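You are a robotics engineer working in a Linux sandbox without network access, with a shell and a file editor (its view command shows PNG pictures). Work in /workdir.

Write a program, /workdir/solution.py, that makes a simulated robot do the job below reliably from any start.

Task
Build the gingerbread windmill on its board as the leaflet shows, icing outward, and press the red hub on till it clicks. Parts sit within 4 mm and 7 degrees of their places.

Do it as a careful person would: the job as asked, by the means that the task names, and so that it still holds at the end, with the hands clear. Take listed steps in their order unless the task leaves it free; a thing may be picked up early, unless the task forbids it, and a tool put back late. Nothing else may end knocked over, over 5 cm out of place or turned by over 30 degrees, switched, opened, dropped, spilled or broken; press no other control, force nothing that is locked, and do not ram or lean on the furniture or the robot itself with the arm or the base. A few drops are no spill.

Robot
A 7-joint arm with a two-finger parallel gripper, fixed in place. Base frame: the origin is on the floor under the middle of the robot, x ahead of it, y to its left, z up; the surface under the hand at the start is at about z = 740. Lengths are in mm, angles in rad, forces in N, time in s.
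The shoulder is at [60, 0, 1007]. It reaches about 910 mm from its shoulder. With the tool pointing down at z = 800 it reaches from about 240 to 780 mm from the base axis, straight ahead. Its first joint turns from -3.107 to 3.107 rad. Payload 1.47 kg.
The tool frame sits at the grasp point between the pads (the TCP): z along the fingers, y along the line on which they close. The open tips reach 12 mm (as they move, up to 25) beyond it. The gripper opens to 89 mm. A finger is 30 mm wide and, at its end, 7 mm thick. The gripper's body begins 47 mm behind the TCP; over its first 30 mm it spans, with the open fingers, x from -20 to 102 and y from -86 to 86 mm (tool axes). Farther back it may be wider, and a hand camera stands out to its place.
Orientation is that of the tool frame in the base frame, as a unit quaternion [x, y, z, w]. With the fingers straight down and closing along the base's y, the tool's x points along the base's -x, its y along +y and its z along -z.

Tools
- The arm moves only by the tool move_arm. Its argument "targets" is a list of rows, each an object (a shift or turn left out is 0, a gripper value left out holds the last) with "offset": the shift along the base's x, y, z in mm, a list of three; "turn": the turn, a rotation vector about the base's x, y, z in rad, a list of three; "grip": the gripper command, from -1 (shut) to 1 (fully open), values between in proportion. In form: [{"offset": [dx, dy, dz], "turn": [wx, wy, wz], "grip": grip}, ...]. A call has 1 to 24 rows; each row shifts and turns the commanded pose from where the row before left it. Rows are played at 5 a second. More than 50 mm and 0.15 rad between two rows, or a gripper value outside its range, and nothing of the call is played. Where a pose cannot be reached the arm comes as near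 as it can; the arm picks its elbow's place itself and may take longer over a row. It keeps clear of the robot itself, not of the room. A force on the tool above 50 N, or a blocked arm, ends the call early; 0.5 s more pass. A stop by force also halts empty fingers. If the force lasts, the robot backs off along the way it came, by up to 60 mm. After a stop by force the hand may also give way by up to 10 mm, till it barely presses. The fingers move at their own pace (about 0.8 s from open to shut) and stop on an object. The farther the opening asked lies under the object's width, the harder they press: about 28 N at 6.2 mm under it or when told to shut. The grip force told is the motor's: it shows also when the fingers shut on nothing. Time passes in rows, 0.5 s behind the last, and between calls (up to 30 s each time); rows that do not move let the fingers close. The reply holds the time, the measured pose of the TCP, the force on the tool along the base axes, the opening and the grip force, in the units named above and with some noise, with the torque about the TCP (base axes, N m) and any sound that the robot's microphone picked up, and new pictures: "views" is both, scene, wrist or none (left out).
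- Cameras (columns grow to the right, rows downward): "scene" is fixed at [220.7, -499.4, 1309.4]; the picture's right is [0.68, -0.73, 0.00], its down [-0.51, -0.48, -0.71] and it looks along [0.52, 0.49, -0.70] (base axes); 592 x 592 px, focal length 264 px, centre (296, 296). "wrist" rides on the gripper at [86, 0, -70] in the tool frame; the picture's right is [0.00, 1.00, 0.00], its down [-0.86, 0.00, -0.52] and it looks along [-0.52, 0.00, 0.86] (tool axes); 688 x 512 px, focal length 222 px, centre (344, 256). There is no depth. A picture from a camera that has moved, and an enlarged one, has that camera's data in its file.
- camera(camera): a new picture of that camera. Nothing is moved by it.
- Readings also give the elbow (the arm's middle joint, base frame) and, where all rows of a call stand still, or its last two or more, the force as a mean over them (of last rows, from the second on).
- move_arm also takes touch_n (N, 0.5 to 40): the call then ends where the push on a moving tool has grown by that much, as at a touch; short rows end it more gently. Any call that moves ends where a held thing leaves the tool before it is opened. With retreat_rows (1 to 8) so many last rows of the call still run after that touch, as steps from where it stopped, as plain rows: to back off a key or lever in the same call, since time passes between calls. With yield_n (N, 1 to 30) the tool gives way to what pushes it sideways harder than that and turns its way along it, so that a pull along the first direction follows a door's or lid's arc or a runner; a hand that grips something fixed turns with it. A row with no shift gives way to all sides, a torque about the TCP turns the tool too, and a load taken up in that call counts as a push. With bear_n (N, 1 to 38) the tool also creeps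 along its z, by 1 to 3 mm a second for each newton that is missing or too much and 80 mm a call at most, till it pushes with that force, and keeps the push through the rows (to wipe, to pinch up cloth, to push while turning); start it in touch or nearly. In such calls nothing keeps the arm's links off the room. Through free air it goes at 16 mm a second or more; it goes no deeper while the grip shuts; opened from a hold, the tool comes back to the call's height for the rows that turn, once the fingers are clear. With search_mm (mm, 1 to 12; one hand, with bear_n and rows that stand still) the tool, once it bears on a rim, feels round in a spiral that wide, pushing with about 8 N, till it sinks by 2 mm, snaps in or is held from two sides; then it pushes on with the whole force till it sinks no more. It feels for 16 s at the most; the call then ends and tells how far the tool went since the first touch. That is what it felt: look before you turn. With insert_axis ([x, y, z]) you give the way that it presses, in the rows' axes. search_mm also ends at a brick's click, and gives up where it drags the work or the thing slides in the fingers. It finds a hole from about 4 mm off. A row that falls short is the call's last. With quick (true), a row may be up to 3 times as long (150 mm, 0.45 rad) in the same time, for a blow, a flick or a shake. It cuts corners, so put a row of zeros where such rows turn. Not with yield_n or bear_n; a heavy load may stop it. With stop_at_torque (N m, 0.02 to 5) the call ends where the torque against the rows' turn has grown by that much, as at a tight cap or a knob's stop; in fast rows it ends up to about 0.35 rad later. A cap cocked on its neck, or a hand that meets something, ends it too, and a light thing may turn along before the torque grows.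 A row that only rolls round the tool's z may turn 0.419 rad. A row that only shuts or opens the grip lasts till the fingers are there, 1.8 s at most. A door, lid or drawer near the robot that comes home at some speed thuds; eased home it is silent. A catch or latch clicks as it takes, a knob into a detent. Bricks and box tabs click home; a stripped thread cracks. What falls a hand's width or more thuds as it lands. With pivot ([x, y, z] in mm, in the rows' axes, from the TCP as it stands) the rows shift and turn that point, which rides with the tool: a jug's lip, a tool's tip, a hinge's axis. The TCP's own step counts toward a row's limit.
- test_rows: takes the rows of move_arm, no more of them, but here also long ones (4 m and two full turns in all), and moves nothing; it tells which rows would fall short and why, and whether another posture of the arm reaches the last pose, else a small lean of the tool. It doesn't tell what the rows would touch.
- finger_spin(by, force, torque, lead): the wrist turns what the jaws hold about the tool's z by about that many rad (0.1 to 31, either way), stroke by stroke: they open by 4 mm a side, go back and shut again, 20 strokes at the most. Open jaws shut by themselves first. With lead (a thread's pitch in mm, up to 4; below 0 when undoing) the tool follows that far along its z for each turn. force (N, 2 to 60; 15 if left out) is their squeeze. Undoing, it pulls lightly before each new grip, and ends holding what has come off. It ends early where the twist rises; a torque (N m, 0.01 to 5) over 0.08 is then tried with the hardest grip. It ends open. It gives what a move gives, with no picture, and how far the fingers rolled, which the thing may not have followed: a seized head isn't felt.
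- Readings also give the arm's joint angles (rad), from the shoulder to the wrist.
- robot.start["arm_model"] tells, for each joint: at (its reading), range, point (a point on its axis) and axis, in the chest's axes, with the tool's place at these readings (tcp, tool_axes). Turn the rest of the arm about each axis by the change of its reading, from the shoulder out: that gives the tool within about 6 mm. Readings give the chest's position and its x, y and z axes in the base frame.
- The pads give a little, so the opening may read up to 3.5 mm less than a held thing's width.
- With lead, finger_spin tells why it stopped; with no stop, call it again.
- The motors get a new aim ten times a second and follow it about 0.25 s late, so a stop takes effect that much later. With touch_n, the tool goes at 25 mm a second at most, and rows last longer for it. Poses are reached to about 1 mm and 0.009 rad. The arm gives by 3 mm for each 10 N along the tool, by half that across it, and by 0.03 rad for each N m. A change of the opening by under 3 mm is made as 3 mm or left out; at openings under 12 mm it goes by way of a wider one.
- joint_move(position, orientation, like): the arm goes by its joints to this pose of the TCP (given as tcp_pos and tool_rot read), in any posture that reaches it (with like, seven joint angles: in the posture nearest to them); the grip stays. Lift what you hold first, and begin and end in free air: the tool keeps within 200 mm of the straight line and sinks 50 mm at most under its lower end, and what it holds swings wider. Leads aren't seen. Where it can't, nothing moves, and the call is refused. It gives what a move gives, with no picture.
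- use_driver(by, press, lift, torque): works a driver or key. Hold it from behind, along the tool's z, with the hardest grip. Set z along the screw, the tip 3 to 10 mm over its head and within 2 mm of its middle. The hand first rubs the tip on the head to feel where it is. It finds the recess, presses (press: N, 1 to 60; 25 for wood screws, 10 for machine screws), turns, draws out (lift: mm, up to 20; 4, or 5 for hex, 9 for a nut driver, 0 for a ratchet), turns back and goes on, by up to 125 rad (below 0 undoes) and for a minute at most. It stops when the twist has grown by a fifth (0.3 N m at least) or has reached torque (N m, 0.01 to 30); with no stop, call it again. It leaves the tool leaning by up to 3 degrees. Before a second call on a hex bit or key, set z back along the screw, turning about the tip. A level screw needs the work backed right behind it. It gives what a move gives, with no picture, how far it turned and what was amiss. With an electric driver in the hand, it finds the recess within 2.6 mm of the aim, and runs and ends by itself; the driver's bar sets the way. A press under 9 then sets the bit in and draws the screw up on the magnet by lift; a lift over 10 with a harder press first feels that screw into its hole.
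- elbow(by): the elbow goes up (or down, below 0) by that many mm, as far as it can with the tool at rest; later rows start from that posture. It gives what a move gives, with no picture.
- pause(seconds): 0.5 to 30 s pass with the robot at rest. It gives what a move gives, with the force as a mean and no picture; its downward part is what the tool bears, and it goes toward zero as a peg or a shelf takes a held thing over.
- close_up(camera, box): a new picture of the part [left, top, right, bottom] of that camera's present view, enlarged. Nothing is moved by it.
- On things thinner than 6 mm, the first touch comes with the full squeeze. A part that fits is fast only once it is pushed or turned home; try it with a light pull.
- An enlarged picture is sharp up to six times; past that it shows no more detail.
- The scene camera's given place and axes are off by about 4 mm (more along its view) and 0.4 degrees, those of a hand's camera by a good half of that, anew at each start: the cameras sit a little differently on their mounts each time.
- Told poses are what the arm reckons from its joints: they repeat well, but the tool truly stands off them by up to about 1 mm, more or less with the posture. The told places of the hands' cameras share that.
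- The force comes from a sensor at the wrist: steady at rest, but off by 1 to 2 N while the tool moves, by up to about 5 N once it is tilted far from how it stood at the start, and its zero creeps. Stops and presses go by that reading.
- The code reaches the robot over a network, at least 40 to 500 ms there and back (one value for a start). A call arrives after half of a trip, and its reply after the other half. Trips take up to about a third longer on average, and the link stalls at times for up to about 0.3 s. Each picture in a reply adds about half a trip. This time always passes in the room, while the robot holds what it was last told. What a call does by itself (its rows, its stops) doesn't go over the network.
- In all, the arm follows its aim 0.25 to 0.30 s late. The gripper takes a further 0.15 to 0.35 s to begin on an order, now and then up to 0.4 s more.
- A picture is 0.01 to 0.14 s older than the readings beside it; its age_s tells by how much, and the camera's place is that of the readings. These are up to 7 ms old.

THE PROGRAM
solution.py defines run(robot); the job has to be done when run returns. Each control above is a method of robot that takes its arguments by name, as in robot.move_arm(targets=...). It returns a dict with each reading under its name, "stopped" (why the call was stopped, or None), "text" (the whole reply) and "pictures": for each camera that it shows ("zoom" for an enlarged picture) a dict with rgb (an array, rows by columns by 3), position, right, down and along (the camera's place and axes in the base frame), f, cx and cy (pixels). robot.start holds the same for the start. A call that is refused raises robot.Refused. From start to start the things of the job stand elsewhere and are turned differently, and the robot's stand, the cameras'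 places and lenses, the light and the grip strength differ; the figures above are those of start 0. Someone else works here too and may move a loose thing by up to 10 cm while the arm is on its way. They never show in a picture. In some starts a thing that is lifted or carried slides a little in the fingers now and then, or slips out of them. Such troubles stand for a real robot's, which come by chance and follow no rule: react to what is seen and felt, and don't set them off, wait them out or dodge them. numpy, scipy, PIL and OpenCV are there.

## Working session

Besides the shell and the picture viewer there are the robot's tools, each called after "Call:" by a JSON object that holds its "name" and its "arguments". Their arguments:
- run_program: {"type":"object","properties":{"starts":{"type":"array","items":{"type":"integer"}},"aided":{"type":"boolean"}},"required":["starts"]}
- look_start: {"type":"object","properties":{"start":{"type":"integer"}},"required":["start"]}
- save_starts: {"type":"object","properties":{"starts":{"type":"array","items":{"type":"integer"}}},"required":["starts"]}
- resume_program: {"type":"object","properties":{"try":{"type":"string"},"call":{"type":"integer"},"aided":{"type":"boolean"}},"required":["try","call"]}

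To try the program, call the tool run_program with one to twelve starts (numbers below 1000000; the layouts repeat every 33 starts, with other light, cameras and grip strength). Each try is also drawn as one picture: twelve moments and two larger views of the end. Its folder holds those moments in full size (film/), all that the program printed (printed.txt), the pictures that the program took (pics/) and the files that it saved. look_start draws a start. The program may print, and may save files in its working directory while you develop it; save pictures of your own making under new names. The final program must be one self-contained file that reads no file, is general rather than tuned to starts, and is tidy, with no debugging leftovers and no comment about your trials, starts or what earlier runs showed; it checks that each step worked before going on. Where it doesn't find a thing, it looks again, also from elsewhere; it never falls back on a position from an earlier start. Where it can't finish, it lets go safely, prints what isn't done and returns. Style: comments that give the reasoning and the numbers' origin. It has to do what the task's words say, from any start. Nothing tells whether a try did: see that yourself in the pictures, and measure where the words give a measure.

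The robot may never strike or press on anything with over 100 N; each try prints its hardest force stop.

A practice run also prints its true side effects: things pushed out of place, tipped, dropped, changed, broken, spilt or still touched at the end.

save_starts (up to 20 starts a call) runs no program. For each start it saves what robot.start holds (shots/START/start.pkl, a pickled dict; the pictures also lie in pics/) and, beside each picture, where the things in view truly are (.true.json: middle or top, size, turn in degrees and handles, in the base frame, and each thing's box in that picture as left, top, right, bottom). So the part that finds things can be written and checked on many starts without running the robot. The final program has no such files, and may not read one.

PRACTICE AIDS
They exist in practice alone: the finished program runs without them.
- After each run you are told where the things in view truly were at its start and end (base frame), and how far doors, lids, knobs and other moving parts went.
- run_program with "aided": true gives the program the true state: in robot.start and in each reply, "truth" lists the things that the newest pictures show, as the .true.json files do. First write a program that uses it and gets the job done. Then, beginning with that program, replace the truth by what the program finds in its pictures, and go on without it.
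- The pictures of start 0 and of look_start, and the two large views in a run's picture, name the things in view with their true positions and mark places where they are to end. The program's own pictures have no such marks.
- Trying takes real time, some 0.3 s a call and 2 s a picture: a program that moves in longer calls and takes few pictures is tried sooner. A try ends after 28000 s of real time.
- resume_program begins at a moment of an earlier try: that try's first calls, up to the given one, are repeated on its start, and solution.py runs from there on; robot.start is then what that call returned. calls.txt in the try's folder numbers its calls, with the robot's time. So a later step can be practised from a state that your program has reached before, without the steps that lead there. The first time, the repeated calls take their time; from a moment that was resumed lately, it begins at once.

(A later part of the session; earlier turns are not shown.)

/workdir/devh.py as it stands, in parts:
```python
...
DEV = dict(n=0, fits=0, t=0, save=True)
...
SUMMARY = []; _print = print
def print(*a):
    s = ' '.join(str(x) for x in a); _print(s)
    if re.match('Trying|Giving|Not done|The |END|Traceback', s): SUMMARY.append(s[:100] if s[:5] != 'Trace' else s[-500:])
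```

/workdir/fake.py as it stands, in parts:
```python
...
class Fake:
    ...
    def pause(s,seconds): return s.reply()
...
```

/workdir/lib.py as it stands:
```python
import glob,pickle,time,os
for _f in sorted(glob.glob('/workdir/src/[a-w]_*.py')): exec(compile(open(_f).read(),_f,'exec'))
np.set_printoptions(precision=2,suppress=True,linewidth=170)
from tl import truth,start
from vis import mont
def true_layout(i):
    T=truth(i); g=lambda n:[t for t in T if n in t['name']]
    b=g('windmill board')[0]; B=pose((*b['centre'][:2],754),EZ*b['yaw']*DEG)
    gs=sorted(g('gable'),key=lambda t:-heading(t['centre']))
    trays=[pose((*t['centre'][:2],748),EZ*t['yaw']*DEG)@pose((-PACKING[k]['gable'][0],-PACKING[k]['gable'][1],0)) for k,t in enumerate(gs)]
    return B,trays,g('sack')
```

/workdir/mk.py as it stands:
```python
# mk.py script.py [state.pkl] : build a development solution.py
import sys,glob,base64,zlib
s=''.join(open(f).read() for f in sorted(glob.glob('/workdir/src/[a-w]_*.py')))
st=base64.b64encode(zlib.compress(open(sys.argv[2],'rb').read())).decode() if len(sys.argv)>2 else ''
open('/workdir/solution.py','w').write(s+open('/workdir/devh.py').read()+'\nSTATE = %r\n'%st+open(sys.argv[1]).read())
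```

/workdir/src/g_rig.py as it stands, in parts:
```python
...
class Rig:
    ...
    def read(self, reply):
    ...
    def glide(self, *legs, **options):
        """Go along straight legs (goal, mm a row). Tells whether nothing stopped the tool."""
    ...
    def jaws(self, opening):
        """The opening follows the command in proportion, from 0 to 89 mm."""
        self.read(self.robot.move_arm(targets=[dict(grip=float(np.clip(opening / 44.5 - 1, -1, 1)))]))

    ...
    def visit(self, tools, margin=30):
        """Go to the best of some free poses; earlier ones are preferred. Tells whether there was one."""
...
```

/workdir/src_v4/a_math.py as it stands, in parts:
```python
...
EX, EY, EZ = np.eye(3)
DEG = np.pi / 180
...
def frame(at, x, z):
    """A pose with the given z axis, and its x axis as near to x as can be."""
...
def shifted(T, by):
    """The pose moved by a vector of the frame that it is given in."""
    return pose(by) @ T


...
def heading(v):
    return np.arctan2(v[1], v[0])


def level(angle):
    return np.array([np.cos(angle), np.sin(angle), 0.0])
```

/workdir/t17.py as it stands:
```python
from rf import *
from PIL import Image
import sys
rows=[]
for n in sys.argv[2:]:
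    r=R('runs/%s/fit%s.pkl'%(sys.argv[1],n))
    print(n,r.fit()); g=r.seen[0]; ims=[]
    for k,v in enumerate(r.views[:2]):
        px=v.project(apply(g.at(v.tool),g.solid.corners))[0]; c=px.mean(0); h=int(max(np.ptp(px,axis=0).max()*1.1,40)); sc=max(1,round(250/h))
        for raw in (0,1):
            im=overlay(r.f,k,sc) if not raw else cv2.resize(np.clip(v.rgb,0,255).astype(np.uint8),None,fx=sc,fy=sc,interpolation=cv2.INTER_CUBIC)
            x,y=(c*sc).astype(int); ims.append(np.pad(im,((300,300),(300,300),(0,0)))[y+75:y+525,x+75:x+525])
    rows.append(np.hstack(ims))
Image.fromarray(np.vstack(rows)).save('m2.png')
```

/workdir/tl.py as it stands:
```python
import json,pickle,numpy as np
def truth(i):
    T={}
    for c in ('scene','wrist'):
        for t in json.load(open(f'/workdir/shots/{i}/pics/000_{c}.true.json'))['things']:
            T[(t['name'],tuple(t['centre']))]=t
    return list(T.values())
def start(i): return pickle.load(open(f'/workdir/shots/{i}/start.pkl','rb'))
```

```bash
cd /workdir; ls runs | tr '\n' ' '; for d in runs/02[3-9]_* runs/03[0-3]_*; do if grep -q -i "sack\|open" $d/printed.txt && [ $(wc -l < $d/printed.txt) -lt 60 ]; then echo "## $d"; grep -v "^  fit" $d/printed.txt | cut -c1-200 | head -12; fi; done | head -90; grep -n -A12 "def squeeze\|def wedge\|def close_on" runs/028_start7/solution.py | head -40
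```

```text
003_start0 004_start0 005_start0 006_start0 007_start0 008_start0 009_start0 010_start12 010_start17 010_start2 010_start20 010_start22 010_start25 010_start27 010_start3 010_start31 010_start9 011_start0 012_start0 013_start0 014_start0 015_start0 016_start0 017_start0 018_start0 019_start0 020_start0 021_start0 022_start0 023_start1 023_start4 023_start5 023_start7 024_start4 025_start4 026_start4 027_start4 028_start5 028_start7 029_start5 030_start4 031_start4 032_start4 033_start4 034_start10 034_start11 034_start13 034_start6 035_start13 035_start20 035_start6 035_start9 036_start35 036_start41 036_start55 036_start58 037_start41 038_start0 038_start4 038_start7 039_start0 039_start4 039_start7 ## runs/026_start4
Traceback (most recent call last):
  File "solution.py", line 6, in run
    out += [say(robot.camera(camera='wrist')) for _ in range(3)]
            ~~~^^^^^^^^^^^^^^^^^^^^^^^^^^^^^^
  File "solution.py", line 2, in say
    def say(r): return '%.1f:%.1f/%.1f%s' % (r['t'] % 100, r['opening'], r['finger_force'], '!' if r['stopped'] else '')
                                             ~^^^^^
KeyError: 't'
## runs/027_start4
(31.5, 28.4) 72.4:31.7/0.2 73.7:28.8/0.1 74.7:28.8/0.1 75.8:28.8/0.0 76.8:28.8/0.1 77.9:28.8/0.0 79.0:28.8/0.0 80.0:28.8/0.2 81.6:34.7/0.0
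(31, 27.9) 83.0:30.7/0.1 84.3:28.0/1.3 85.4:28.0/0.7 86.4:28.0/0.8 87.5:28.0/0.7 88.5:28.0/0.9 89.6:28.0/0.4 90.6:28.0/0.6 91.8:35.2/0.1
(30.5, 27.4) 93.0:30.1/0.0 94.3:27.5/1.0 95.6:27.5/1.2 96.6:27.5/1.4 97.7:27.5/1.0 98.7:27.5/0.8 99.8:27.5/1.0 0.8:27.5/0.8 2.0:35.2/0.1
(30, 26.9) 3.2:30.4/0.1 4.5:26.9/0.8 5.6:26.9/0.8 6.6:26.9/1.2 7.7:26.9/1.7 8.7:26.9/1.1 9.9:26.9/1.2 10.9:26.9/0.8 11.9:34.7/0.1
(29.5, 26.4) 12.9:29.6/0.0 14.2:25.6/1.7 15.3:25.6/1.6 16.3:25.6/1.4 17.4:25.6/1.3 18.4:25.6/1.6 19.5:25.6/2.4 20.5:25.6/2.6 21.7:34.4/0.1
t: 1022.8
tcp_pos: [108.2, 395.5, 776.2]
tool_rot: [0.684, 0.709, -0.116, 0.127]
ft_force: [0.2, -0.2, 0.5]
mean force: [0.17, -0.19, 0.43]
torque: [0.06, 0.03, 0.02]
opening: 34.4
```

```bash
cd /workdir; for d in 025_start4 030_start4 031_start4 032_start4 033_start4; do echo "## $d $(wc -l < runs/$d/solution.py)"; grep -v "^  fit" runs/$d/printed.txt | cut -c1-220 | head -8; if [ $(wc -l < runs/$d/solution.py) -lt 60 ]; then cat runs/$d/solution.py | cut -c1-200; fi; done; grep -n -B2 -A6 '== "sack"' runs/029_start5/solution.py | grep -i -A3 -B3 jaws | head -30
```

```text
## 025_start4 9
971.2 37.6 0.0 [0.2, -0.1, 0.4] None None
972.6 33.6 0.0 [0.2, -0.2, 0.4] None None
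973.7 33.6 0.0 [0.2, -0.2, 0.5] None None
975.0 29.6 0.1 [0.2, -0.3, 0.4] None None
976.0 29.6 0.1 [0.2, -0.1, 0.5] None None
977.4 25.6 11.0 [0.2, -0.2, 0.5] None None
978.5 26.9 0.2 [0.1, 0.1, 0.4] None None
979.8 38.1 0.0 [0.2, 0.1, 0.4] None None
def run(robot):
    def say(r): print(r['t'], r['opening'], r['finger_force'], r['ft_force'], r['stopped'], r.get('heard'))
    say(robot.start)
    robot.close_up(camera='wrist', box=[230, 200, 458, 400])
    for o in (34, 30, 26.5):
        say(robot.move_arm(targets=[dict(grip=o/44.5-1)]))
        say(robot.pause(seconds=0.5))
    robot.close_up(camera='wrist', box=[230, 200, 458, 400])
    say(robot.move_arm(targets=[dict(grip=38/44.5-1)]))
## 030_start4 9
29.6/0.2 26.4/0.9 26.4/1.6 26.4/0.9 33.9/0.1 | 29.1/0.0 33.9/0.1 26.4/0.2 26.4/0.8 33.6/0.0 | 29.6/0.0 25.9/0.6 25.9/0.7 25.9/0.6 33.6/0.1
29.6/0.0 25.9/0.6 25.9/1.1 25.9/1.1 33.9/0.1 | 29.1/0.1 26.4/0.9 26.4/0.6 26.4/1.4 34.4/0.1 | 29.1/0.1 26.4/0.4 26.4/0.3 26.4/0.3 33.6/0.1
29.6/0.0 25.9/0.7 25.9/0.8 25.9/1.2 33.6/0.0 | 29.6/0.0 25.9/1.1 25.9/0.4 25.9/1.0 33.9/0.1 | 29.1/0.1 26.4/0.5 26.4/0.8 26.4/0.8 34.4/0.0
29.1/0.0 26.4/0.2 26.4/0.6 26.4/0.2 33.6/0.1 | 29.6/0.1 25.9/1.1 25.9/1.0 25.9/0.7 33.6/0.0 | 29.6/0.0 25.9/1.0 25.9/0.9 25.9/1.1 33.9/0.0
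29.1/0.0 26.4/0.8 26.4/0.6 26.4/0.7 34.4/0.1 | 29.1/0.1 26.4/0.1 26.4/0.0 26.4/0.1 33.6/0.0 | 29.6/0.1 25.9/0.8 25.9/0.7 25.9/1.5 33.6/0.0
29.6/0.1 25.9/1.0 25.9/0.7 25.9/0.8 33.9/0.1 | 29.1/0.0 26.4/0.8 26.4/0.0 26.4/0.6 34.4/0.0 | 29.1/0.1 26.4/1.2 26.4/0.5 26.4/0.2 33.6/0.1
29.6/0.0 25.9/1.7 25.9/0.7 25.9/0.8 33.6/0.1 | 29.6/0.0 25.9/0.7 25.9/1.0 25.9/0.7 33.9/0.2 | 29.1/0.1 26.4/0.7 26.4/0.5 26.4/0.3 34.4/0.1
29.1/0.1 26.4/0.5 26.4/0.0 26.4/0.3 33.6/0.0 | 29.6/0.0 25.9/0.9 25.9/0.6 25.9/1.1 33.6/0.0 | 29.6/0.1 25.9/0.8 25.9/1.3 25.9/1.0 33.9/0.0
import numpy as np
def run(robot):
    def say(r): return '%.1f/%.1f%s' % (r['opening'], r['finger_force'], '!' if r['stopped'] else '')
    def j(o): return robot.move_arm(targets=[dict(grip=o/44.5-1)])
    for k in range(30):
        seq = (29.4, 26)
        out = [say(j(o)) for o in seq]
        out += [say(robot.pause(seconds=0.5)) for _ in range(2)]
        print(*out, say(j(34)), end=' | ' if k % 3 < 2 else '\n')
## 031_start4 15
28.8/0.1 25.3/2.5 dt 1.3 25.6/2.0 25.6/1.6 34.4/0.2 | 29.1/0.0 25.9/1.4 dt 1.3 25.9/1.7 25.9/2.0 33.6/0.0
28.8/0.1 25.6/1.7 dt 1.4 25.6/1.5 25.6/2.1 34.4/0.1 | 29.1/0.1 25.9/1.2 dt 1.3 25.9/0.5 25.9/1.2 33.6/0.1
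28.8/0.1 25.6/1.4 dt 1.3 25.6/1.9 25.6/1.4 34.4/0.0 | 29.1/0.1 25.9/1.6 dt 1.4 25.9/1.8 25.9/1.5 33.6/0.0
28.8/0.0 25.3/1.8 dt 1.3 25.3/1.5 25.3/1.4 33.9/0.1 | 29.1/0.0 25.9/1.7 dt 1.4 25.9/1.4 25.9/1.9 33.6/0.0
28.8/0.0 25.3/2.5 dt 1.3 25.3/2.3 25.3/1.6 33.9/0.1 | 29.1/0.0 25.6/1.3 dt 1.3 25.6/1.0 25.6/1.4 33.6/0.1
28.5/0.0 25.3/1.9 dt 1.3 25.3/2.1 25.3/1.6 33.9/0.1 | 29.1/0.0 25.6/1.3 dt 1.3 25.9/1.4 25.9/1.3 33.6/0.3
28.8/0.2 25.3/1.9 dt 1.3 25.3/2.4 25.3/2.2 33.9/0.0 | 29.1/0.1 25.6/1.0 dt 1.3 25.6/1.4 25.6/1.1 33.6/0.1
28.8/0.1 25.6/1.6 dt 1.3 25.6/1.9 25.6/1.8 34.4/0.1 | 29.1/0.1 25.9/1.3 dt 1.4 25.9/1.0 25.9/0.8 33.9/0.1
import numpy as np
from PIL import Image
def run(robot):
    def say(r): return '%.1f/%.1f%s' % (r['opening'], r['finger_force'], '!' if r['stopped'] else '')
    def j(o, **k): return robot.move_arm(targets=[dict(grip=o/44.5-1)], **k)
    t = robot.pause(seconds=0.5)['t']; ev = 0
    for k in range(16):
        a = j(29); t = a['t']
        r = j(25.5, views='wrist'); dt = r['t'] - t
        out = [say(a), say(r), 'dt %.1f' % dt]
        if r['opening'] > 28 or r['finger_force'] > 4 or k == 0:
            Image.fromarray(r['pictures']['wrist']['rgb']).save('ev%d.png' % k)
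            if k: print(r['text'])
        out += [say(robot.pause(seconds=0.5)) for _ in range(2)]
        print(*out, say(j(34)), end=' | ' if k % 2 < 1 else '\n')
## 032_start4 16
26.4/1.2 dt 1.2 26.4/0.7 26.4/1.3 | 25.6/2.0 dt 1.8 25.6/1.3 25.6/1.1 | 25.6/1.9 dt 1.2 25.6/1.7 25.6/1.2 | 25.6/1.6 dt 1.4 25.6/2.0 25.6/1.3
25.3/1.6 dt 1.4 25.6/0.9 25.6/1.6 | 25.6/1.6 dt 1.4 25.6/1.4 25.6/1.7 | 25.6/1.7 dt 1.3 25.6/2.2 25.6/1.4 | 25.6/2.1 dt 1.4 25.6/1.6 25.6/1.8
25.6/2.3 dt 1.2 25.3/1.4 25.3/2.2 | 25.6/2.1 dt 1.3 25.6/1.9 25.6/2.0 | 25.3/2.5 dt 1.4 25.3/1.4 25.3/2.2 | 25.6/2.1 dt 1.4 25.6/1.6 25.6/1.5
25.3/2.1 dt 1.3 25.3/2.5 25.3/1.9 | 25.3/1.8 dt 1.3 25.3/1.8 25.3/1.6 | 25.3/2.3 dt 1.4 25.3/1.4 25.3/2.4 | 25.3/2.2 dt 1.4 25.3/1.5 25.3/1.5
25.3/2.1 dt 1.4 25.3/2.2 25.3/1.4 | 25.9/0.1! dt 2.1 26.4/0.7 26.4/0.6 | 26.4/0.3 dt 1.2 26.4/0.3 26.4/0.1 | 26.4/0.0 dt 1.2 26.4/0.1 26.4/0.1
26.4/0.1 dt 1.2 26.4/0.1 26.4/0.0 | 26.4/0.0 dt 1.2 26.4/0.1 26.4/0.1 | 26.4/0.0 dt 1.2 26.4/0.1 26.4/0.1 | 26.4/0.1 dt 1.2 26.4/0.1 26.4/0.0
import numpy as np
from PIL import Image
def run(robot):
    def say(r): return '%.1f/%.1f%s' % (r['opening'], r['finger_force'], '!' if r['stopped'] else '')
    def j(o, **k): return robot.move_arm(targets=[dict(grip=o/44.5-1)], **k)
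    a = robot.pause(seconds=0.5)
    for k in range(24):
        t = a['t']
        r = j(26, views='wrist'); dt = r['t'] - t
        out = [say(r), 'dt %.1f' % dt]
        if r['opening'] > 28 or r['finger_force'] > 4 or k == 0:
            Image.fromarray(r['pictures']['wrist']['rgb']).save('ev%d.png' % k)
            if k: print([l for l in r['text'].split('\n') if 'joint' not in l and 'chest' not in l])
        out += [say(robot.pause(seconds=0.5)) for _ in range(2)]
        a = j(38)
        print(*out, end=' | ' if k % 4 < 3 else '\n')
## 033_start4 16
25.9/0.1/z-0.2 25.9/0.1/z-0.6 25.9/0.1/z-0.2 25.9/0.3/z0.9 25.9/0.5/z1.5 25.9/0.7/z2.6 26.4/1.7/z1.8 26.4/1.2/z1.7 26.4/1.6/z2.3 dz 0.2 up 26.4/1.0/z-0.1 26.4/0.3/z-0.1 26.4/1.5/z-0.1
26.4/0.0/z-0.3 26.4/0.2/z0.2 26.4/0.1/z0.0 26.4/0.1/z0.2 26.4/0.1/z0.0 26.4/0.6/z2.2 26.4/1.3/z0.1 26.4/1.7/z2.3 26.4/1.4/z1.7 dz 0.5 up 26.4/1.3/z-0.6 26.4/1.1/z-0.6 26.4/2.0/z0.3!
26.4/0.0/z0.2 26.4/0.0/z0.1 25.9/1.5/z-0.1 dz 0.0 up 25.9/0.6/z-0.2 25.9/1.1/z-0.4 25.9/1.2/z-0.6
25.9/0.0/z0.0 25.9/0.0/z0.2 26.4/0.9/z0.9 dz 0.5 up 26.4/1.0/z-0.5 26.4/1.6/z-0.5 26.4/0.7/z0.4
26.4/0.1/z-0.3 26.4/0.1/z0.0 26.4/0.5/z0.9 dz -0.4 up 26.9/1.3/z-0.5 26.9/0.5/z-0.4 26.9/0.9/z0.0!
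25.6/0.1/z-0.6 25.6/0.1/z0.1 25.9/1.0/z1.6 dz 0.7 up 25.9/1.0/z-0.3 25.9/1.3/z-0.4 25.9/1.1/z0.2!
25.9/0.1/z-0.1 25.9/0.0/z0.3 26.4/1.0/z1.0 dz 0.8 up 26.4/0.7/z-0.1 26.4/0.6/z-0.1 26.4/0.9/z0.5
26.4/0.1/z0.0 26.4/0.1/z0.4 25.6/1.5/z1.1 dz 0.9 up 25.6/1.0/z-0.8 25.6/1.0/z-0.9 25.6/1.0/z0.6!
import numpy as np
def run(robot):
    def say(r): return '%.1f/%.1f/z%.1f%s' % (r['opening'], r['finger_force'], r['ft_force'][2], '!' if r['stopped'] else '')
    def j(o, **k): return robot.move_arm(targets=[dict(grip=o/44.5-1)], **k)
    def m(dz, n, **k): return robot.move_arm(targets=[dict(offset=[0, 0, dz / n])] * n, **k)
    z0 = robot.pause(seconds=0.5)['tcp_pos'][2]
    for k in range(8):
        r = m(z0 + 17 - robot.pause(seconds=0.5)['tcp_pos'][2], 4)
        out = [say(j(26))]
        for s in range(8 if k < 2 else 2):
            r = m(-2, 3, touch_n=8) if k < 2 else m(-8, 12, touch_n=8)
            out.append(say(r))
            if r['stopped']: break
        out += ['dz %.1f' % (r['tcp_pos'][2] - z0), 'up', say(m(6, 3)), say(robot.pause(seconds=0.5)), say(m(-6, 3, touch_n=2))]
        j(36)
        print(*out)
```

```bash
cd /workdir; cat > s6.py <<'E'
def script(job, whole):
    rig = job.rig; rb = rig.robot; DEV['save'] = False
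    S = [t for t in rb.start['truth'] if 'sack' in t['name']]
    S = min(S, key=lambda t: np.linalg.norm(t['centre'][:2])); c = np.array(S['centre'], float); foot = c - 19 * EZ
    key = min((255, 370, 107), key=lambda x: abs(x - c[0])); w = {255: 26.8, 370: 26.3, 107: 25.8}[key]
    goal = frame(foot + EZ * (6 + 24.5), -level(heading(c)), -EZ)
    rig.jaws(45); rig.visit([shifted(goal, 60 * EZ)], 10)
    def series(n):
        out = []
        for _ in range(n):
            rig.read(rb.pause(seconds=0.5)); out.append(rig.grip)
        return np.mean(out)
    rig.glide((shifted(goal, 27 * EZ), 6), (goal, 3)); out = []
    for k in range(70):
        rig.jaws(50); rig.jaws(w); a = rig.grip; m = series(2); out.append('%.1f/%.1f%s' % (a, m, '!' if a > 4 else ''))
        if m < 0.2 and series(4) < 0.2: break
    _print('sack', w, len(out), ' '.join(out))
    rig.jaws(45); rig.glide((shifted(goal, 200 * EZ), 20))
    def shot(name):
        series(2); Image.fromarray(rb.close_up(camera='wrist', box=[172, 170, 516, 426])['pictures']['zoom']['rgb']).save(name + '.png')
    if key != 107:
        F = min([t for t in rb.start['truth'] if 'fence' in t['name']], key=lambda t: np.linalg.norm(t['centre'][:2]) - t['centre'][1])
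        c = np.array(F['centre'], float); x = level(F['yaw'] * DEG + np.pi / 2); x = -x * np.sign(x @ c)
        g = frame(np.r_[c[:2], 748 + 16 + 19], x, -EZ)
        rig.jaws(80); rig.visit([shifted(g, 130 * EZ)], 10); rig.glide((shifted(g, 30 * EZ), 10), (g, 3)); shot('e0')
        rig.jaws(0 if key == 255 else 64.5); series(4); _print('edge', rig.opening, rig.grip); shot('e1'); rig.jaws(80); shot('e2'); series(20); shot('e3')
        rig.glide((shifted(g, 130 * EZ), 10)); g = frame(np.r_[c[:2], 748 + 16 + 25], level(F['yaw'] * DEG), -EZ)
        rig.jaws(30); rig.visit([shifted(g, 130 * EZ)], 10); rig.glide((shifted(g, 30 * EZ), 10), (g, 3)); shot('f0')
        for k in (1, 2, 3):
            rig.jaws(0); series(4); _print('face', rig.opening, rig.grip); rig.jaws(30); shot('f%d' % k)
        rig.glide((shifted(g, 130 * EZ), 10))
    SUMMARY.append(' ' * 100)
E
python3 mk.py s6.py
```

```text
(no output)
```

Call:
{"name": "run_program", "arguments": {"starts": [0,7,4], "aided": true}}

```text
start 0: the program ran to its end; ended at 134 s after 93 calls; force stops 0; side effects: gm fence0 broken; picture: runs/040_start0/film.png
truly, at the start (base frame, mm): iced windmill board middle [455.0, 43.0, 750.0], turned 91.0 degrees; gingerbread wall middle [473.0, 494.0, 798.0], turned -90.0 degrees; gingerbread gable middle [557.0, 508.0, 823.0], turned -90.0 degrees; gingerbread roof middle [473.0, 344.0, 785.0], turned -90.0 degrees; forked gingerbread tree middle [387.0, 519.0, 784.0], turned -90.0 degrees; pointed gingerbread tree middle [388.0, 419.0, 794.0], turned -90.0 degrees; gingerbread fence middle [388.0, 319.0, 769.0], turned -90.0 degrees; marzipan sack middle [680.0, 412.0, 759.0], turned -41.0 degrees; gingerbread wall middle [610.0,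 -320.0, 798.0], turned -114.0 degrees; gingerbread gable middle [546.0, -461.0, 823.0], turned -114.0 degrees; gingerbread roof middle [469.0, -426.0, 785.0], turned -114.0 degrees; forked gingerbread tree middle [530.0, -290.0, 784.0], turned -114.0 degrees; pointed gingerbread tree middle [383.0, -410.0, 794.0], turned -114.0 degrees; gingerbread fence middle [314.0, -367.0, 769.0], turned -114.0 degrees; marzipan sack middle [255.0, 220.0, 759.0], turned -117.0 degrees; gingerbread sail cross middle [558.0, 342.0, 822.0], turned -90.0 degrees
truly, at the end (base frame, mm): iced windmill board middle [455.0, 43.0, 750.0], turned 91.0 degrees; gingerbread wall middle [473.0, 494.0, 798.0], turned -90.0 degrees; gingerbread gable middle [558.0, 508.0, 823.0], turned -90.0 degrees; gingerbread roof middle [473.0, 344.0, 785.0], turned -90.0 degrees; forked gingerbread tree middle [387.0, 519.0, 784.0], turned -90.0 degrees; pointed gingerbread tree middle [388.0, 419.0, 794.0], turned -90.0 degrees; gingerbread fence middle [388.0, 319.0, 769.0], turned -90.0 degrees; marzipan sack middle [680.0, 412.0, 759.0], turned -41.0 degrees; gingerbread wall middle [610.0, -320.0, 798.0], turned -114.0 degrees; gingerbread gable middle [546.0, -461.0, 823.0], turned -114.0 degrees; gingerbread roof middle [469.0, -426.0, 785.0], turned -114.0 degrees; forked gingerbread tree middle [530.0, -290.0, 784.0], turned -114.0 degrees; pointed gingerbread tree middle [383.0, -410.0, 794.0], turned -114.0 degrees; gingerbread fence middle [314.0, -367.0, 769.0], turned -114.0 degrees; marzipan sack middle [255.0, 220.0, 759.0], turned -117.0 degrees; gingerbread sail cross middle [558.0, 342.0, 822.0], turned -90.0 degrees
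D call 93 t 134.2

start 7: the program ran to its end; ended at 512 s after 381 calls; force stops 0; side effects: none; picture: runs/040_start7/film.png
truly, at the start (base frame, mm): iced windmill board middle [515.0, 45.0, 750.0], turned -90.0 degrees; gingerbread wall middle [595.0, 462.0, 798.0], turned -83.0 degrees; gingerbread gable middle [678.0, 485.0, 823.0], turned -83.0 degrees; gingerbread roof middle [613.0, 313.0, 785.0], turned -83.0 degrees; forked gingerbread tree middle [508.0, 477.0, 784.0], turned -83.0 degrees; pointed gingerbread tree middle [520.0, 378.0, 794.0], turned -83.0 degrees; gingerbread fence middle [531.0, 279.0, 769.0], turned -83.0 degrees; marzipan sack middle [459.0, 370.0, 767.0], turned -124.0 degrees; gingerbread wall middle [643.0, -210.0, 798.0], turned -63.0 degrees; gingerbread gable middle [714.0, -347.0, 823.0], turned -63.0 degrees; gingerbread roof middle [639.0, -386.0, 785.0], turned -63.0 degrees; forked gingerbread tree middle [570.0, -253.0, 784.0], turned -63.0 degrees; pointed gingerbread tree middle [573.0, -443.0, 794.0], turned -63.0 degrees; gingerbread fence middle [497.0, -471.0, 769.0], turned -63.0 degrees; marzipan sack middle [370.0, 143.0, 759.0], turned 7.0 degrees; gingerbread sail cross middle [698.0, 320.0, 822.0], turned -83.0 degrees
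truly, at the end (base frame, mm): iced windmill board middle [515.0, 45.0, 750.0], turned -90.0 degrees; gingerbread wall middle [595.0, 462.0, 798.0], turned -83.0 degrees; gingerbread gable middle [678.0, 485.0, 823.0], turned -83.0 degrees; gingerbread roof middle [613.0, 313.0, 785.0], turned -83.0 degrees; forked gingerbread tree middle [508.0, 477.0, 784.0], turned -83.0 degrees; pointed gingerbread tree middle [520.0, 378.0, 794.0], turned -83.0 degrees; gingerbread fence middle [531.0, 279.0, 769.0], turned -83.0 degrees; marzipan sack middle [459.0, 370.0, 767.0], turned -124.0 degrees; gingerbread wall middle [643.0, -210.0, 798.0], turned -63.0 degrees; gingerbread gable middle [714.0, -347.0, 823.0], turned -63.0 degrees; gingerbread roof middle [639.0, -386.0, 785.0], turned -63.0 degrees; forked gingerbread tree middle [570.0, -253.0, 784.0], turned -63.0 degrees; pointed gingerbread tree middle [573.0, -443.0, 794.0], turned -63.0 degrees; gingerbread fence middle [497.0, -471.0, 769.0], turned -63.0 degrees; marzipan sack middle [370.0, 143.0, 759.0], turned 10.0 degrees; gingerbread sail cross middle [698.0, 320.0, 822.0], turned -83.0 degrees
D call 381 t 512.0

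start 4: the program ran to its end; ended at 25 s after 14 calls; force stops 0; side effects: none; picture: runs/040_start4/film.png
truly, at the start (base frame, mm): iced windmill board middle [492.0, 255.0, 750.0], turned -44.0 degrees; gingerbread wall middle [251.0, 589.0, 798.0], turned -40.0 degrees; gingerbread gable middle [296.0, 662.0, 823.0], turned -40.0 degrees; gingerbread roof middle [365.0, 492.0, 785.0], turned -40.0 degrees; forked gingerbread tree middle [177.0, 541.0, 784.0], turned -40.0 degrees; pointed gingerbread tree middle [253.0, 476.0, 794.0], turned -40.0 degrees; gingerbread fence middle [329.0, 411.0, 769.0], turned -40.0 degrees; marzipan sack middle [107.0, 388.0, 759.0], turned -27.0 degrees; gingerbread wall middle [761.0, 141.0, 798.0], turned -43.0 degrees; gingerbread gable middle [875.0, 36.0, 823.0], turned -43.0 degrees; gingerbread roof middle [817.0, -27.0, 785.0], turned -43.0 degrees; forked gingerbread tree middle [707.0, 75.0, 784.0], turned -43.0 degrees; pointed gingerbread tree middle [774.0, -103.0, 794.0], turned -43.0 degrees; gingerbread fence middle [713.0, -155.0, 769.0], turned -43.0 degrees; marzipan sack middle [266.0, 411.0, 767.0], turned 149.0 degrees; gingerbread sail cross middle [422.0, 555.0, 822.0], turned -40.0 degrees
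truly, at the end (base frame, mm): iced windmill board middle [492.0, 255.0, 750.0], turned -44.0 degrees; gingerbread wall middle [251.0, 589.0, 798.0], turned -40.0 degrees; gingerbread gable middle [296.0, 662.0, 823.0], turned -40.0 degrees; gingerbread roof middle [365.0, 492.0, 785.0], turned -40.0 degrees; forked gingerbread tree middle [177.0, 541.0, 784.0], turned -40.0 degrees; pointed gingerbread tree middle [253.0, 476.0, 794.0], turned -40.0 degrees; gingerbread fence middle [329.0, 411.0, 769.0], turned -40.0 degrees; marzipan sack middle [67.0, 444.0, 759.0], turned -18.0 degrees; gingerbread wall middle [761.0, 141.0, 798.0], turned -43.0 degrees; gingerbread gable middle [875.0, 36.0, 823.0], turned -43.0 degrees; gingerbread roof middle [817.0, -27.0, 785.0], turned -43.0 degrees; forked gingerbread tree middle [707.0, 75.0, 784.0], turned -43.0 degrees; pointed gingerbread tree middle [774.0, -103.0, 794.0], turned -43.0 degrees; gingerbread fence middle [713.0, -155.0, 769.0], turned -43.0 degrees; marzipan sack middle [266.0, 411.0, 767.0], turned 149.0 degrees; gingerbread sail cross middle [422.0, 555.0, 822.0], turned -40.0 degrees
D call 14 t 25.3
```

```bash
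cd /workdir; for d in runs/040*; do echo $d; grep -E "^(sack|edge|face|   #|Trace)" $d/printed.txt | cut -c1-700; done; python3 - <<'E'
from PIL import Image
import numpy as np
rows=[np.hstack([np.array(Image.open(f'/workdir/runs/040_start{s}/{n}.png').resize((344,256))) for n in ('e0','e1','e3','f0','f3')]) for s in (0,7)]
Image.fromarray(np.vstack(rows)).save('/workdir/m2.png')
E
```

```text
runs/040_start0
   #9 move_arm F [-0.1  0.1 -0.1] open 27.4 stopped in row 1: the held thing left the tool; the commanded pose is now the measured one
sack 26.8 2 0.8/1.0 0.1/0.1
   #24 move_arm F [0.1 0.  3.7] open 59.6 None
   #25 pause F [0.2 0.1 3.8] open 59.6 None
   #26 pause F [0.  0.5 3.5] open 59.6 None
   #27 pause F [0.3 0.7 3.5] open 59.6 None
   #28 pause F [0.1 0.4 3.7] open 59.6 None
edge 59.6 25.4
   #29 pause F [0.1 0.1 3.6] open 59.6 None
   #30 pause F [-0.1 -0.1  4.2] open 59.6 None
face 5.9 27.9
face 5.9 27.0
face 5.9 27.2
runs/040_start4
sack 25.8 1 0.0/0.1
runs/040_start7
   #25 move_arm F [ 0.3  0.4 -0.1] open 26.4 stopped in row 1: the held thing left the tool; the commanded pose is now the measured one
sack 26.3 70 1.2/1.0 1.5/2.0 2.4/2.0 2.0/1.8 2.4/2.0 0.0/0.8 1.0/0.9 0.6/0.9 0.8/0.8 0.6/1.1 0.7/0.9 1.1/0.9 0.9/0.5 0.6/0.8 0.2/0.4 1.0/0.9 1.0/0.8 0.8/1.1 0.5/1.0 1.1/1.0 1.1/0.6 0.5/0.7 0.9/0.9 0.3/0.7 1.1/1.1 0.1/0.2 0.8/0.6 0.5/1.1 1.2/0.7 0.1/0.1 0.9/1.1 0.7/0.5 0.4/0.9 0.6/0.3 1.0/0.8 0.9/1.0 0.6/0.8 0.1/0.5 1.0/1.0 0.5/0.6 1.1/1.0 0.1/0.1 1.3/0.6 0.5/0.7 0.8/0.8 0.7/0.6 0.9/0.7 1.4/0.8 0.7/1.0 0.6/0.1 0.8/1.0 0.6/0.8 0.9/0.6 0.4/0.2 0.7/0.9 0.7/0.5 1.1/1.0 0.1/0.2 1.0/0.8 0.9/0.8 1.0/1.2 0.2/0.2 1.0/0.6 0.9/1.0 1.1/0.8 0.1/0.2 1.0/0.7 0.6/1.0 1.0/1.2 0.1/0.3
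edge 65.6 3.5
face 6.4 28.0
face 6.4 27.4
face 6.4 27.8
```

```bash
cd /workdir
sed -n '/== sack/,$p' runs/036_start35/printed.txt | grep -E "sup sack.*(board|tray)|take sack|Trying|left " | cut -c1-170 | head -24
```

```text
 take sack w28 g 0.46 at [ 2.    0.   34.72] depth 30 cost 0.00 tilt 19 q [ 1.61  0.69 -0.    1.57 -0.02  1.22 -0.03]
Trying again: the fingers met something on their way to the sack
 take sack w28 g 0.46 at [ 2.    0.   34.72] depth 30 cost 0.00 tilt 19 q [ 1.61  0.69 -0.    1.57 -0.02  1.22 -0.03]
  fit429 #697 hold[0.7 0.2 -0.0 -0.0 -0.3 0.0] | sup sack 0.69/240 c0.87 board 0.83/2505 c0.98 1.5s
  fit438 #701 hold[-0.3 0.0 0.3 -0.0 -0.4 0.0] | sup sack 0.71/122 c0.86 board 0.79/2049 c0.98 1.5s
   left -1.0 open 26.4
  fit447 #710 sack[0.8 0.3 -0.6 0.3 -0.1 -0.0] | sup sack 0.65/123 c0.92 board 0.79/2082 c0.99 1.4s
Trying again: the sack is not seen where it was set down
== left sack at call 723 t 1418
 take sack w28 g 0.46 at [ 2.    0.   34.72] depth 30 cost 0.00 tilt 20 q [ 0.95  0.29 -0.01  2.26 -0.06  0.94 -0.11]
   #733 move_arm F [ 0.  -0.6 -0.6] open 25.9 stopped in row 5: the held thing left the tool; the commanded pose is now the measured one
Trying again: the sack slipped out of the fingers
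== left sack at call 748 t 1488
 take sack w28 g 0.46 at [ 2.    0.   34.72] depth 30 cost 0.00 tilt 20 q [ 0.94  0.28 -0.01  2.26 -0.05  0.94 -0.1 ]
 put left sack cost 0.40 tilt 20 q [0.38 0.58 0.1  1.79 0.37 0.9  1.08]
  fit574 #764 hold[-0.2 -0.2 -0.1 -0.0 0.0 -0.0] | sup sack 0.65/200 c0.81 board 0.80/2511 c0.98 1.3s
  fit583 #768 hold[0.1 -0.2 -0.2 -0.0 -0.2 -0.0] | sup sack 0.66/165 c0.81 board 0.84/1972 c0.98 1.5s
   left -0.1 open 25.9
  fit592 #777 sack[-0.1 0.2 -0.1 0.6 0.1 0.0] | sup sack 0.78/156 c0.94 board 0.85/1851 c0.98 1.4s
BUILT right wall [ 0.9 0.6 -0.2] 0; left wall [0.6 0.3 0.3] 0; front gable [1.1 0.7 0.1] 1; back gable [ 1.2 0.7 -0.2] 0; axle [ 0.8 -0.8 -0.2] 1; sail [ 1.6 -1.8 -1.8] 1
Trying again: the point may have slid in the fingers
Trying again: the fingers met something on their way to the sack
Trying again: the sack is not seen where it was set down
Trying again: the sack slipped out of the fingers
```

```bash
cd /workdir; python3 t17.py 036_start35 438 447 | cut -c1-100; grep -E "fit4(4[7-9]|50) " runs/036_start35/printed.txt | cut -c1-150
```

```text
438 board[ 0.29 -0.58 -0.03 -0.    0.   -0.03]; scene[-0.21 -0.73  0.11 -0.02  0.    0.03]; gable[ 0
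447 board[-0.41 -0.04 -0.21 -0.06  0.03  0.06]; scene[ 0.34  0.21  0.01  0.    0.01 -0.06]; gable[-0
  fit447 #710 sack[0.8 0.3 -0.6 0.3 -0.1 -0.0] | sup sack 0.65/123 c0.92 board 0.79/2082 c0.99 1.4s
  fit448 #710 sack[-0.6 2.1 -2.1 0.3 0.4 -3.0] | sup sack 0.83/130 c0.94 0.3s
  fit449 #710 sack[-0.6 1.0 -0.9 -0.1 -0.1 -0.2] | sup sack 0.85/129 c0.94 0.3s
  fit450 #722 sack[-0.3 -0.1 3.4 -0.4 0.4 -0.5] | sup sack 0.65/555 c0.88 0.7s
```

View /workdir/m2.png

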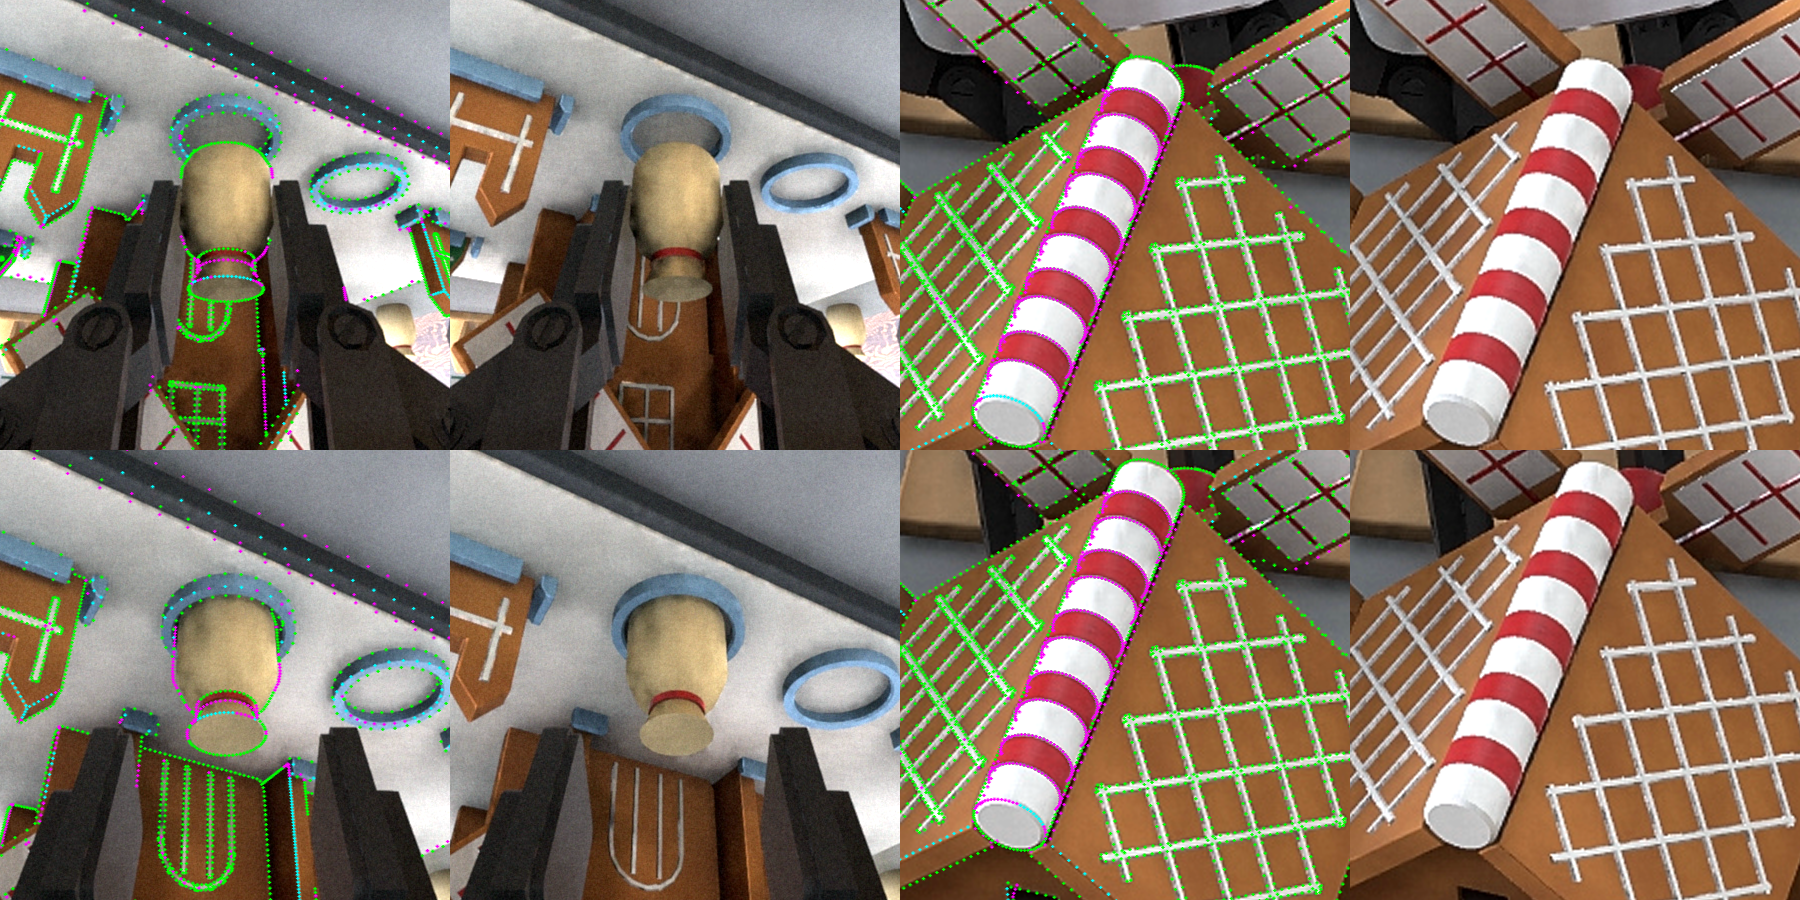

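```bash
cd /workdir; sed -n '/call 794/,+9p' runs/036_start58/printed.txt | cut -c1-260; sed -n '794,803p' runs/036_start58/calls.txt | cut -c1-330; sed -n 110,144p src/f_arm.py; python3 -c "
from lib import *
print(np.array(start(0)['arm_model']['range']).T)"
```

```text
== left sack at call 794 t 1494
 take sack w28 g 0.76 at [12.42  0.   34.12] depth 27 cost 0.60 tilt 69 q [ 2.51  0.96 -0.74  1.88 -0.81  0.88  2.5 ]
Trying again: the arm cannot make a move (it found no way there; nothing moved)
 LOCATE sack near [116. 551. 762.] #796
  fit611 #807 sack[-1.8 -0.1 3.3 4.7 2.7 -0.7] | sup sack 0.32/794 c0.95 0.4s
  fit613 #807 sack[-2.0 -0.2 9.0 6.4 13.3 1.5] | sup sack 0.69/397 c0.98 0.4s
  fit614 #807 sack[-0.6 0.1 0.4 -1.0 2.3 0.1] | sup sack 0.71/398 c0.97 0.4s
  fit625 #807 sack[3.1 -2.7 3.3 -5.0 -9.6 -0.6] | sup sack 0.75/624 c0.93 0.4s
  fit626 #807 sack[0.0 -0.0 -0.0 -0.1 -0.1 -0.3] | sup sack 0.75/621 c0.93 0.4s
  fit627 #807 sack[-4.0 1.1 3.3 7.4 17.1 -3.8] | sup sack 0.75/624 c0.93 0.4s
794 1494.1 s pause
795 1514.6 s move_arm
796 1516.2 s joint_move
797 1519.2 s joint_move
798 1520.8 s move_arm
799 1521.9 s pause
800 1522.0 s camera
801 1523.6 s joint_move
802 1524.7 s pause
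803 1524.8 s close_up
            step = (J @ np.linalg.solve(J.transpose(0, 2, 1) @ J + damping, error[..., None]))[..., 0]
            step *= np.minimum(1, 0.5 / (np.abs(step).max(1) + 1e-9))[:, None]
            q[busy] = np.clip(q[busy] + step, self.low, self.high)
            busy = busy[size > 1e-3]
            if len(busy) == 0:
                break
        return q, ~np.isin(np.arange(len(q)), busy)

    @staticmethod
    def drawn_in(q):
        """A posture with the same bearing and roll in which the hand hangs high, 450 mm from the shoulder."""
        return np.array([q[0] + 0.5 * q[2], -0.15, 0, 1.65, 0, 1.55, q[6]])

    def strain(self, q):
        """How awkward postures are: elbow off to the side, arm stretched, joints near their limits."""
        near_limit = np.maximum(0.45 - np.minimum(q - self.low, self.high - q), 0)
        straight_wrist = np.maximum(0.5 - np.abs(q[:, 5] + 0.2), 0)
        return (0.5 * q[:, 2] ** 2 + 0.1 * q[:, 4] ** 2 + np.sum(near_limit ** 2 * (5, 1, 5, 10, 5, 5, 10), 1)
                + 3 * straight_wrist ** 2)

    def postures(self, goals):
        """The easiest posture for each goal, out of several beginnings, and its strain (inf: out of reach)."""
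        best, strain = np.zeros((len(goals), 7)), np.full(len(goals), np.inf)
        wrist = goals[:, :3, 3] - 250 * goals[:, :3, 2] - self.shoulder
        bearing = np.arctan2(wrist[:, 1], wrist[:, 0])
        roll = (bearing - np.arctan2(goals[:, 1, 0], goals[:, 0, 0]) + np.pi) % (2 * np.pi) - np.pi
        for swing, other_way in ((0, 0), (0, 1), (0.7, 0), (-0.7, 0)):
            q = np.tile([0, 0.2, swing, 1.4, 0, 1.2, 0], (len(goals), 1))
            q[:, 0], q[:, 6] = bearing - 0.5 * swing, roll - other_way * 2 * np.pi * np.sign(roll)
            todo = np.flatnonzero((strain > 0.4) & (np.linalg.norm(wrist, axis=1) < 760))
            if len(todo):
                q, reached = self.follow(goals[todo], q[todo])
                better = reached & (self.strain(q) < strain[todo])
                best[todo[better]], strain[todo[better]] = q[better], self.strain(q)[better]
        return best, strain
[[-3.05 -2.02 -3.05 -0.05 -3.05 -1.66 -3.05]
 [ 3.05  2.06  3.05  3.16  3.05  3.11  3.05]]
```

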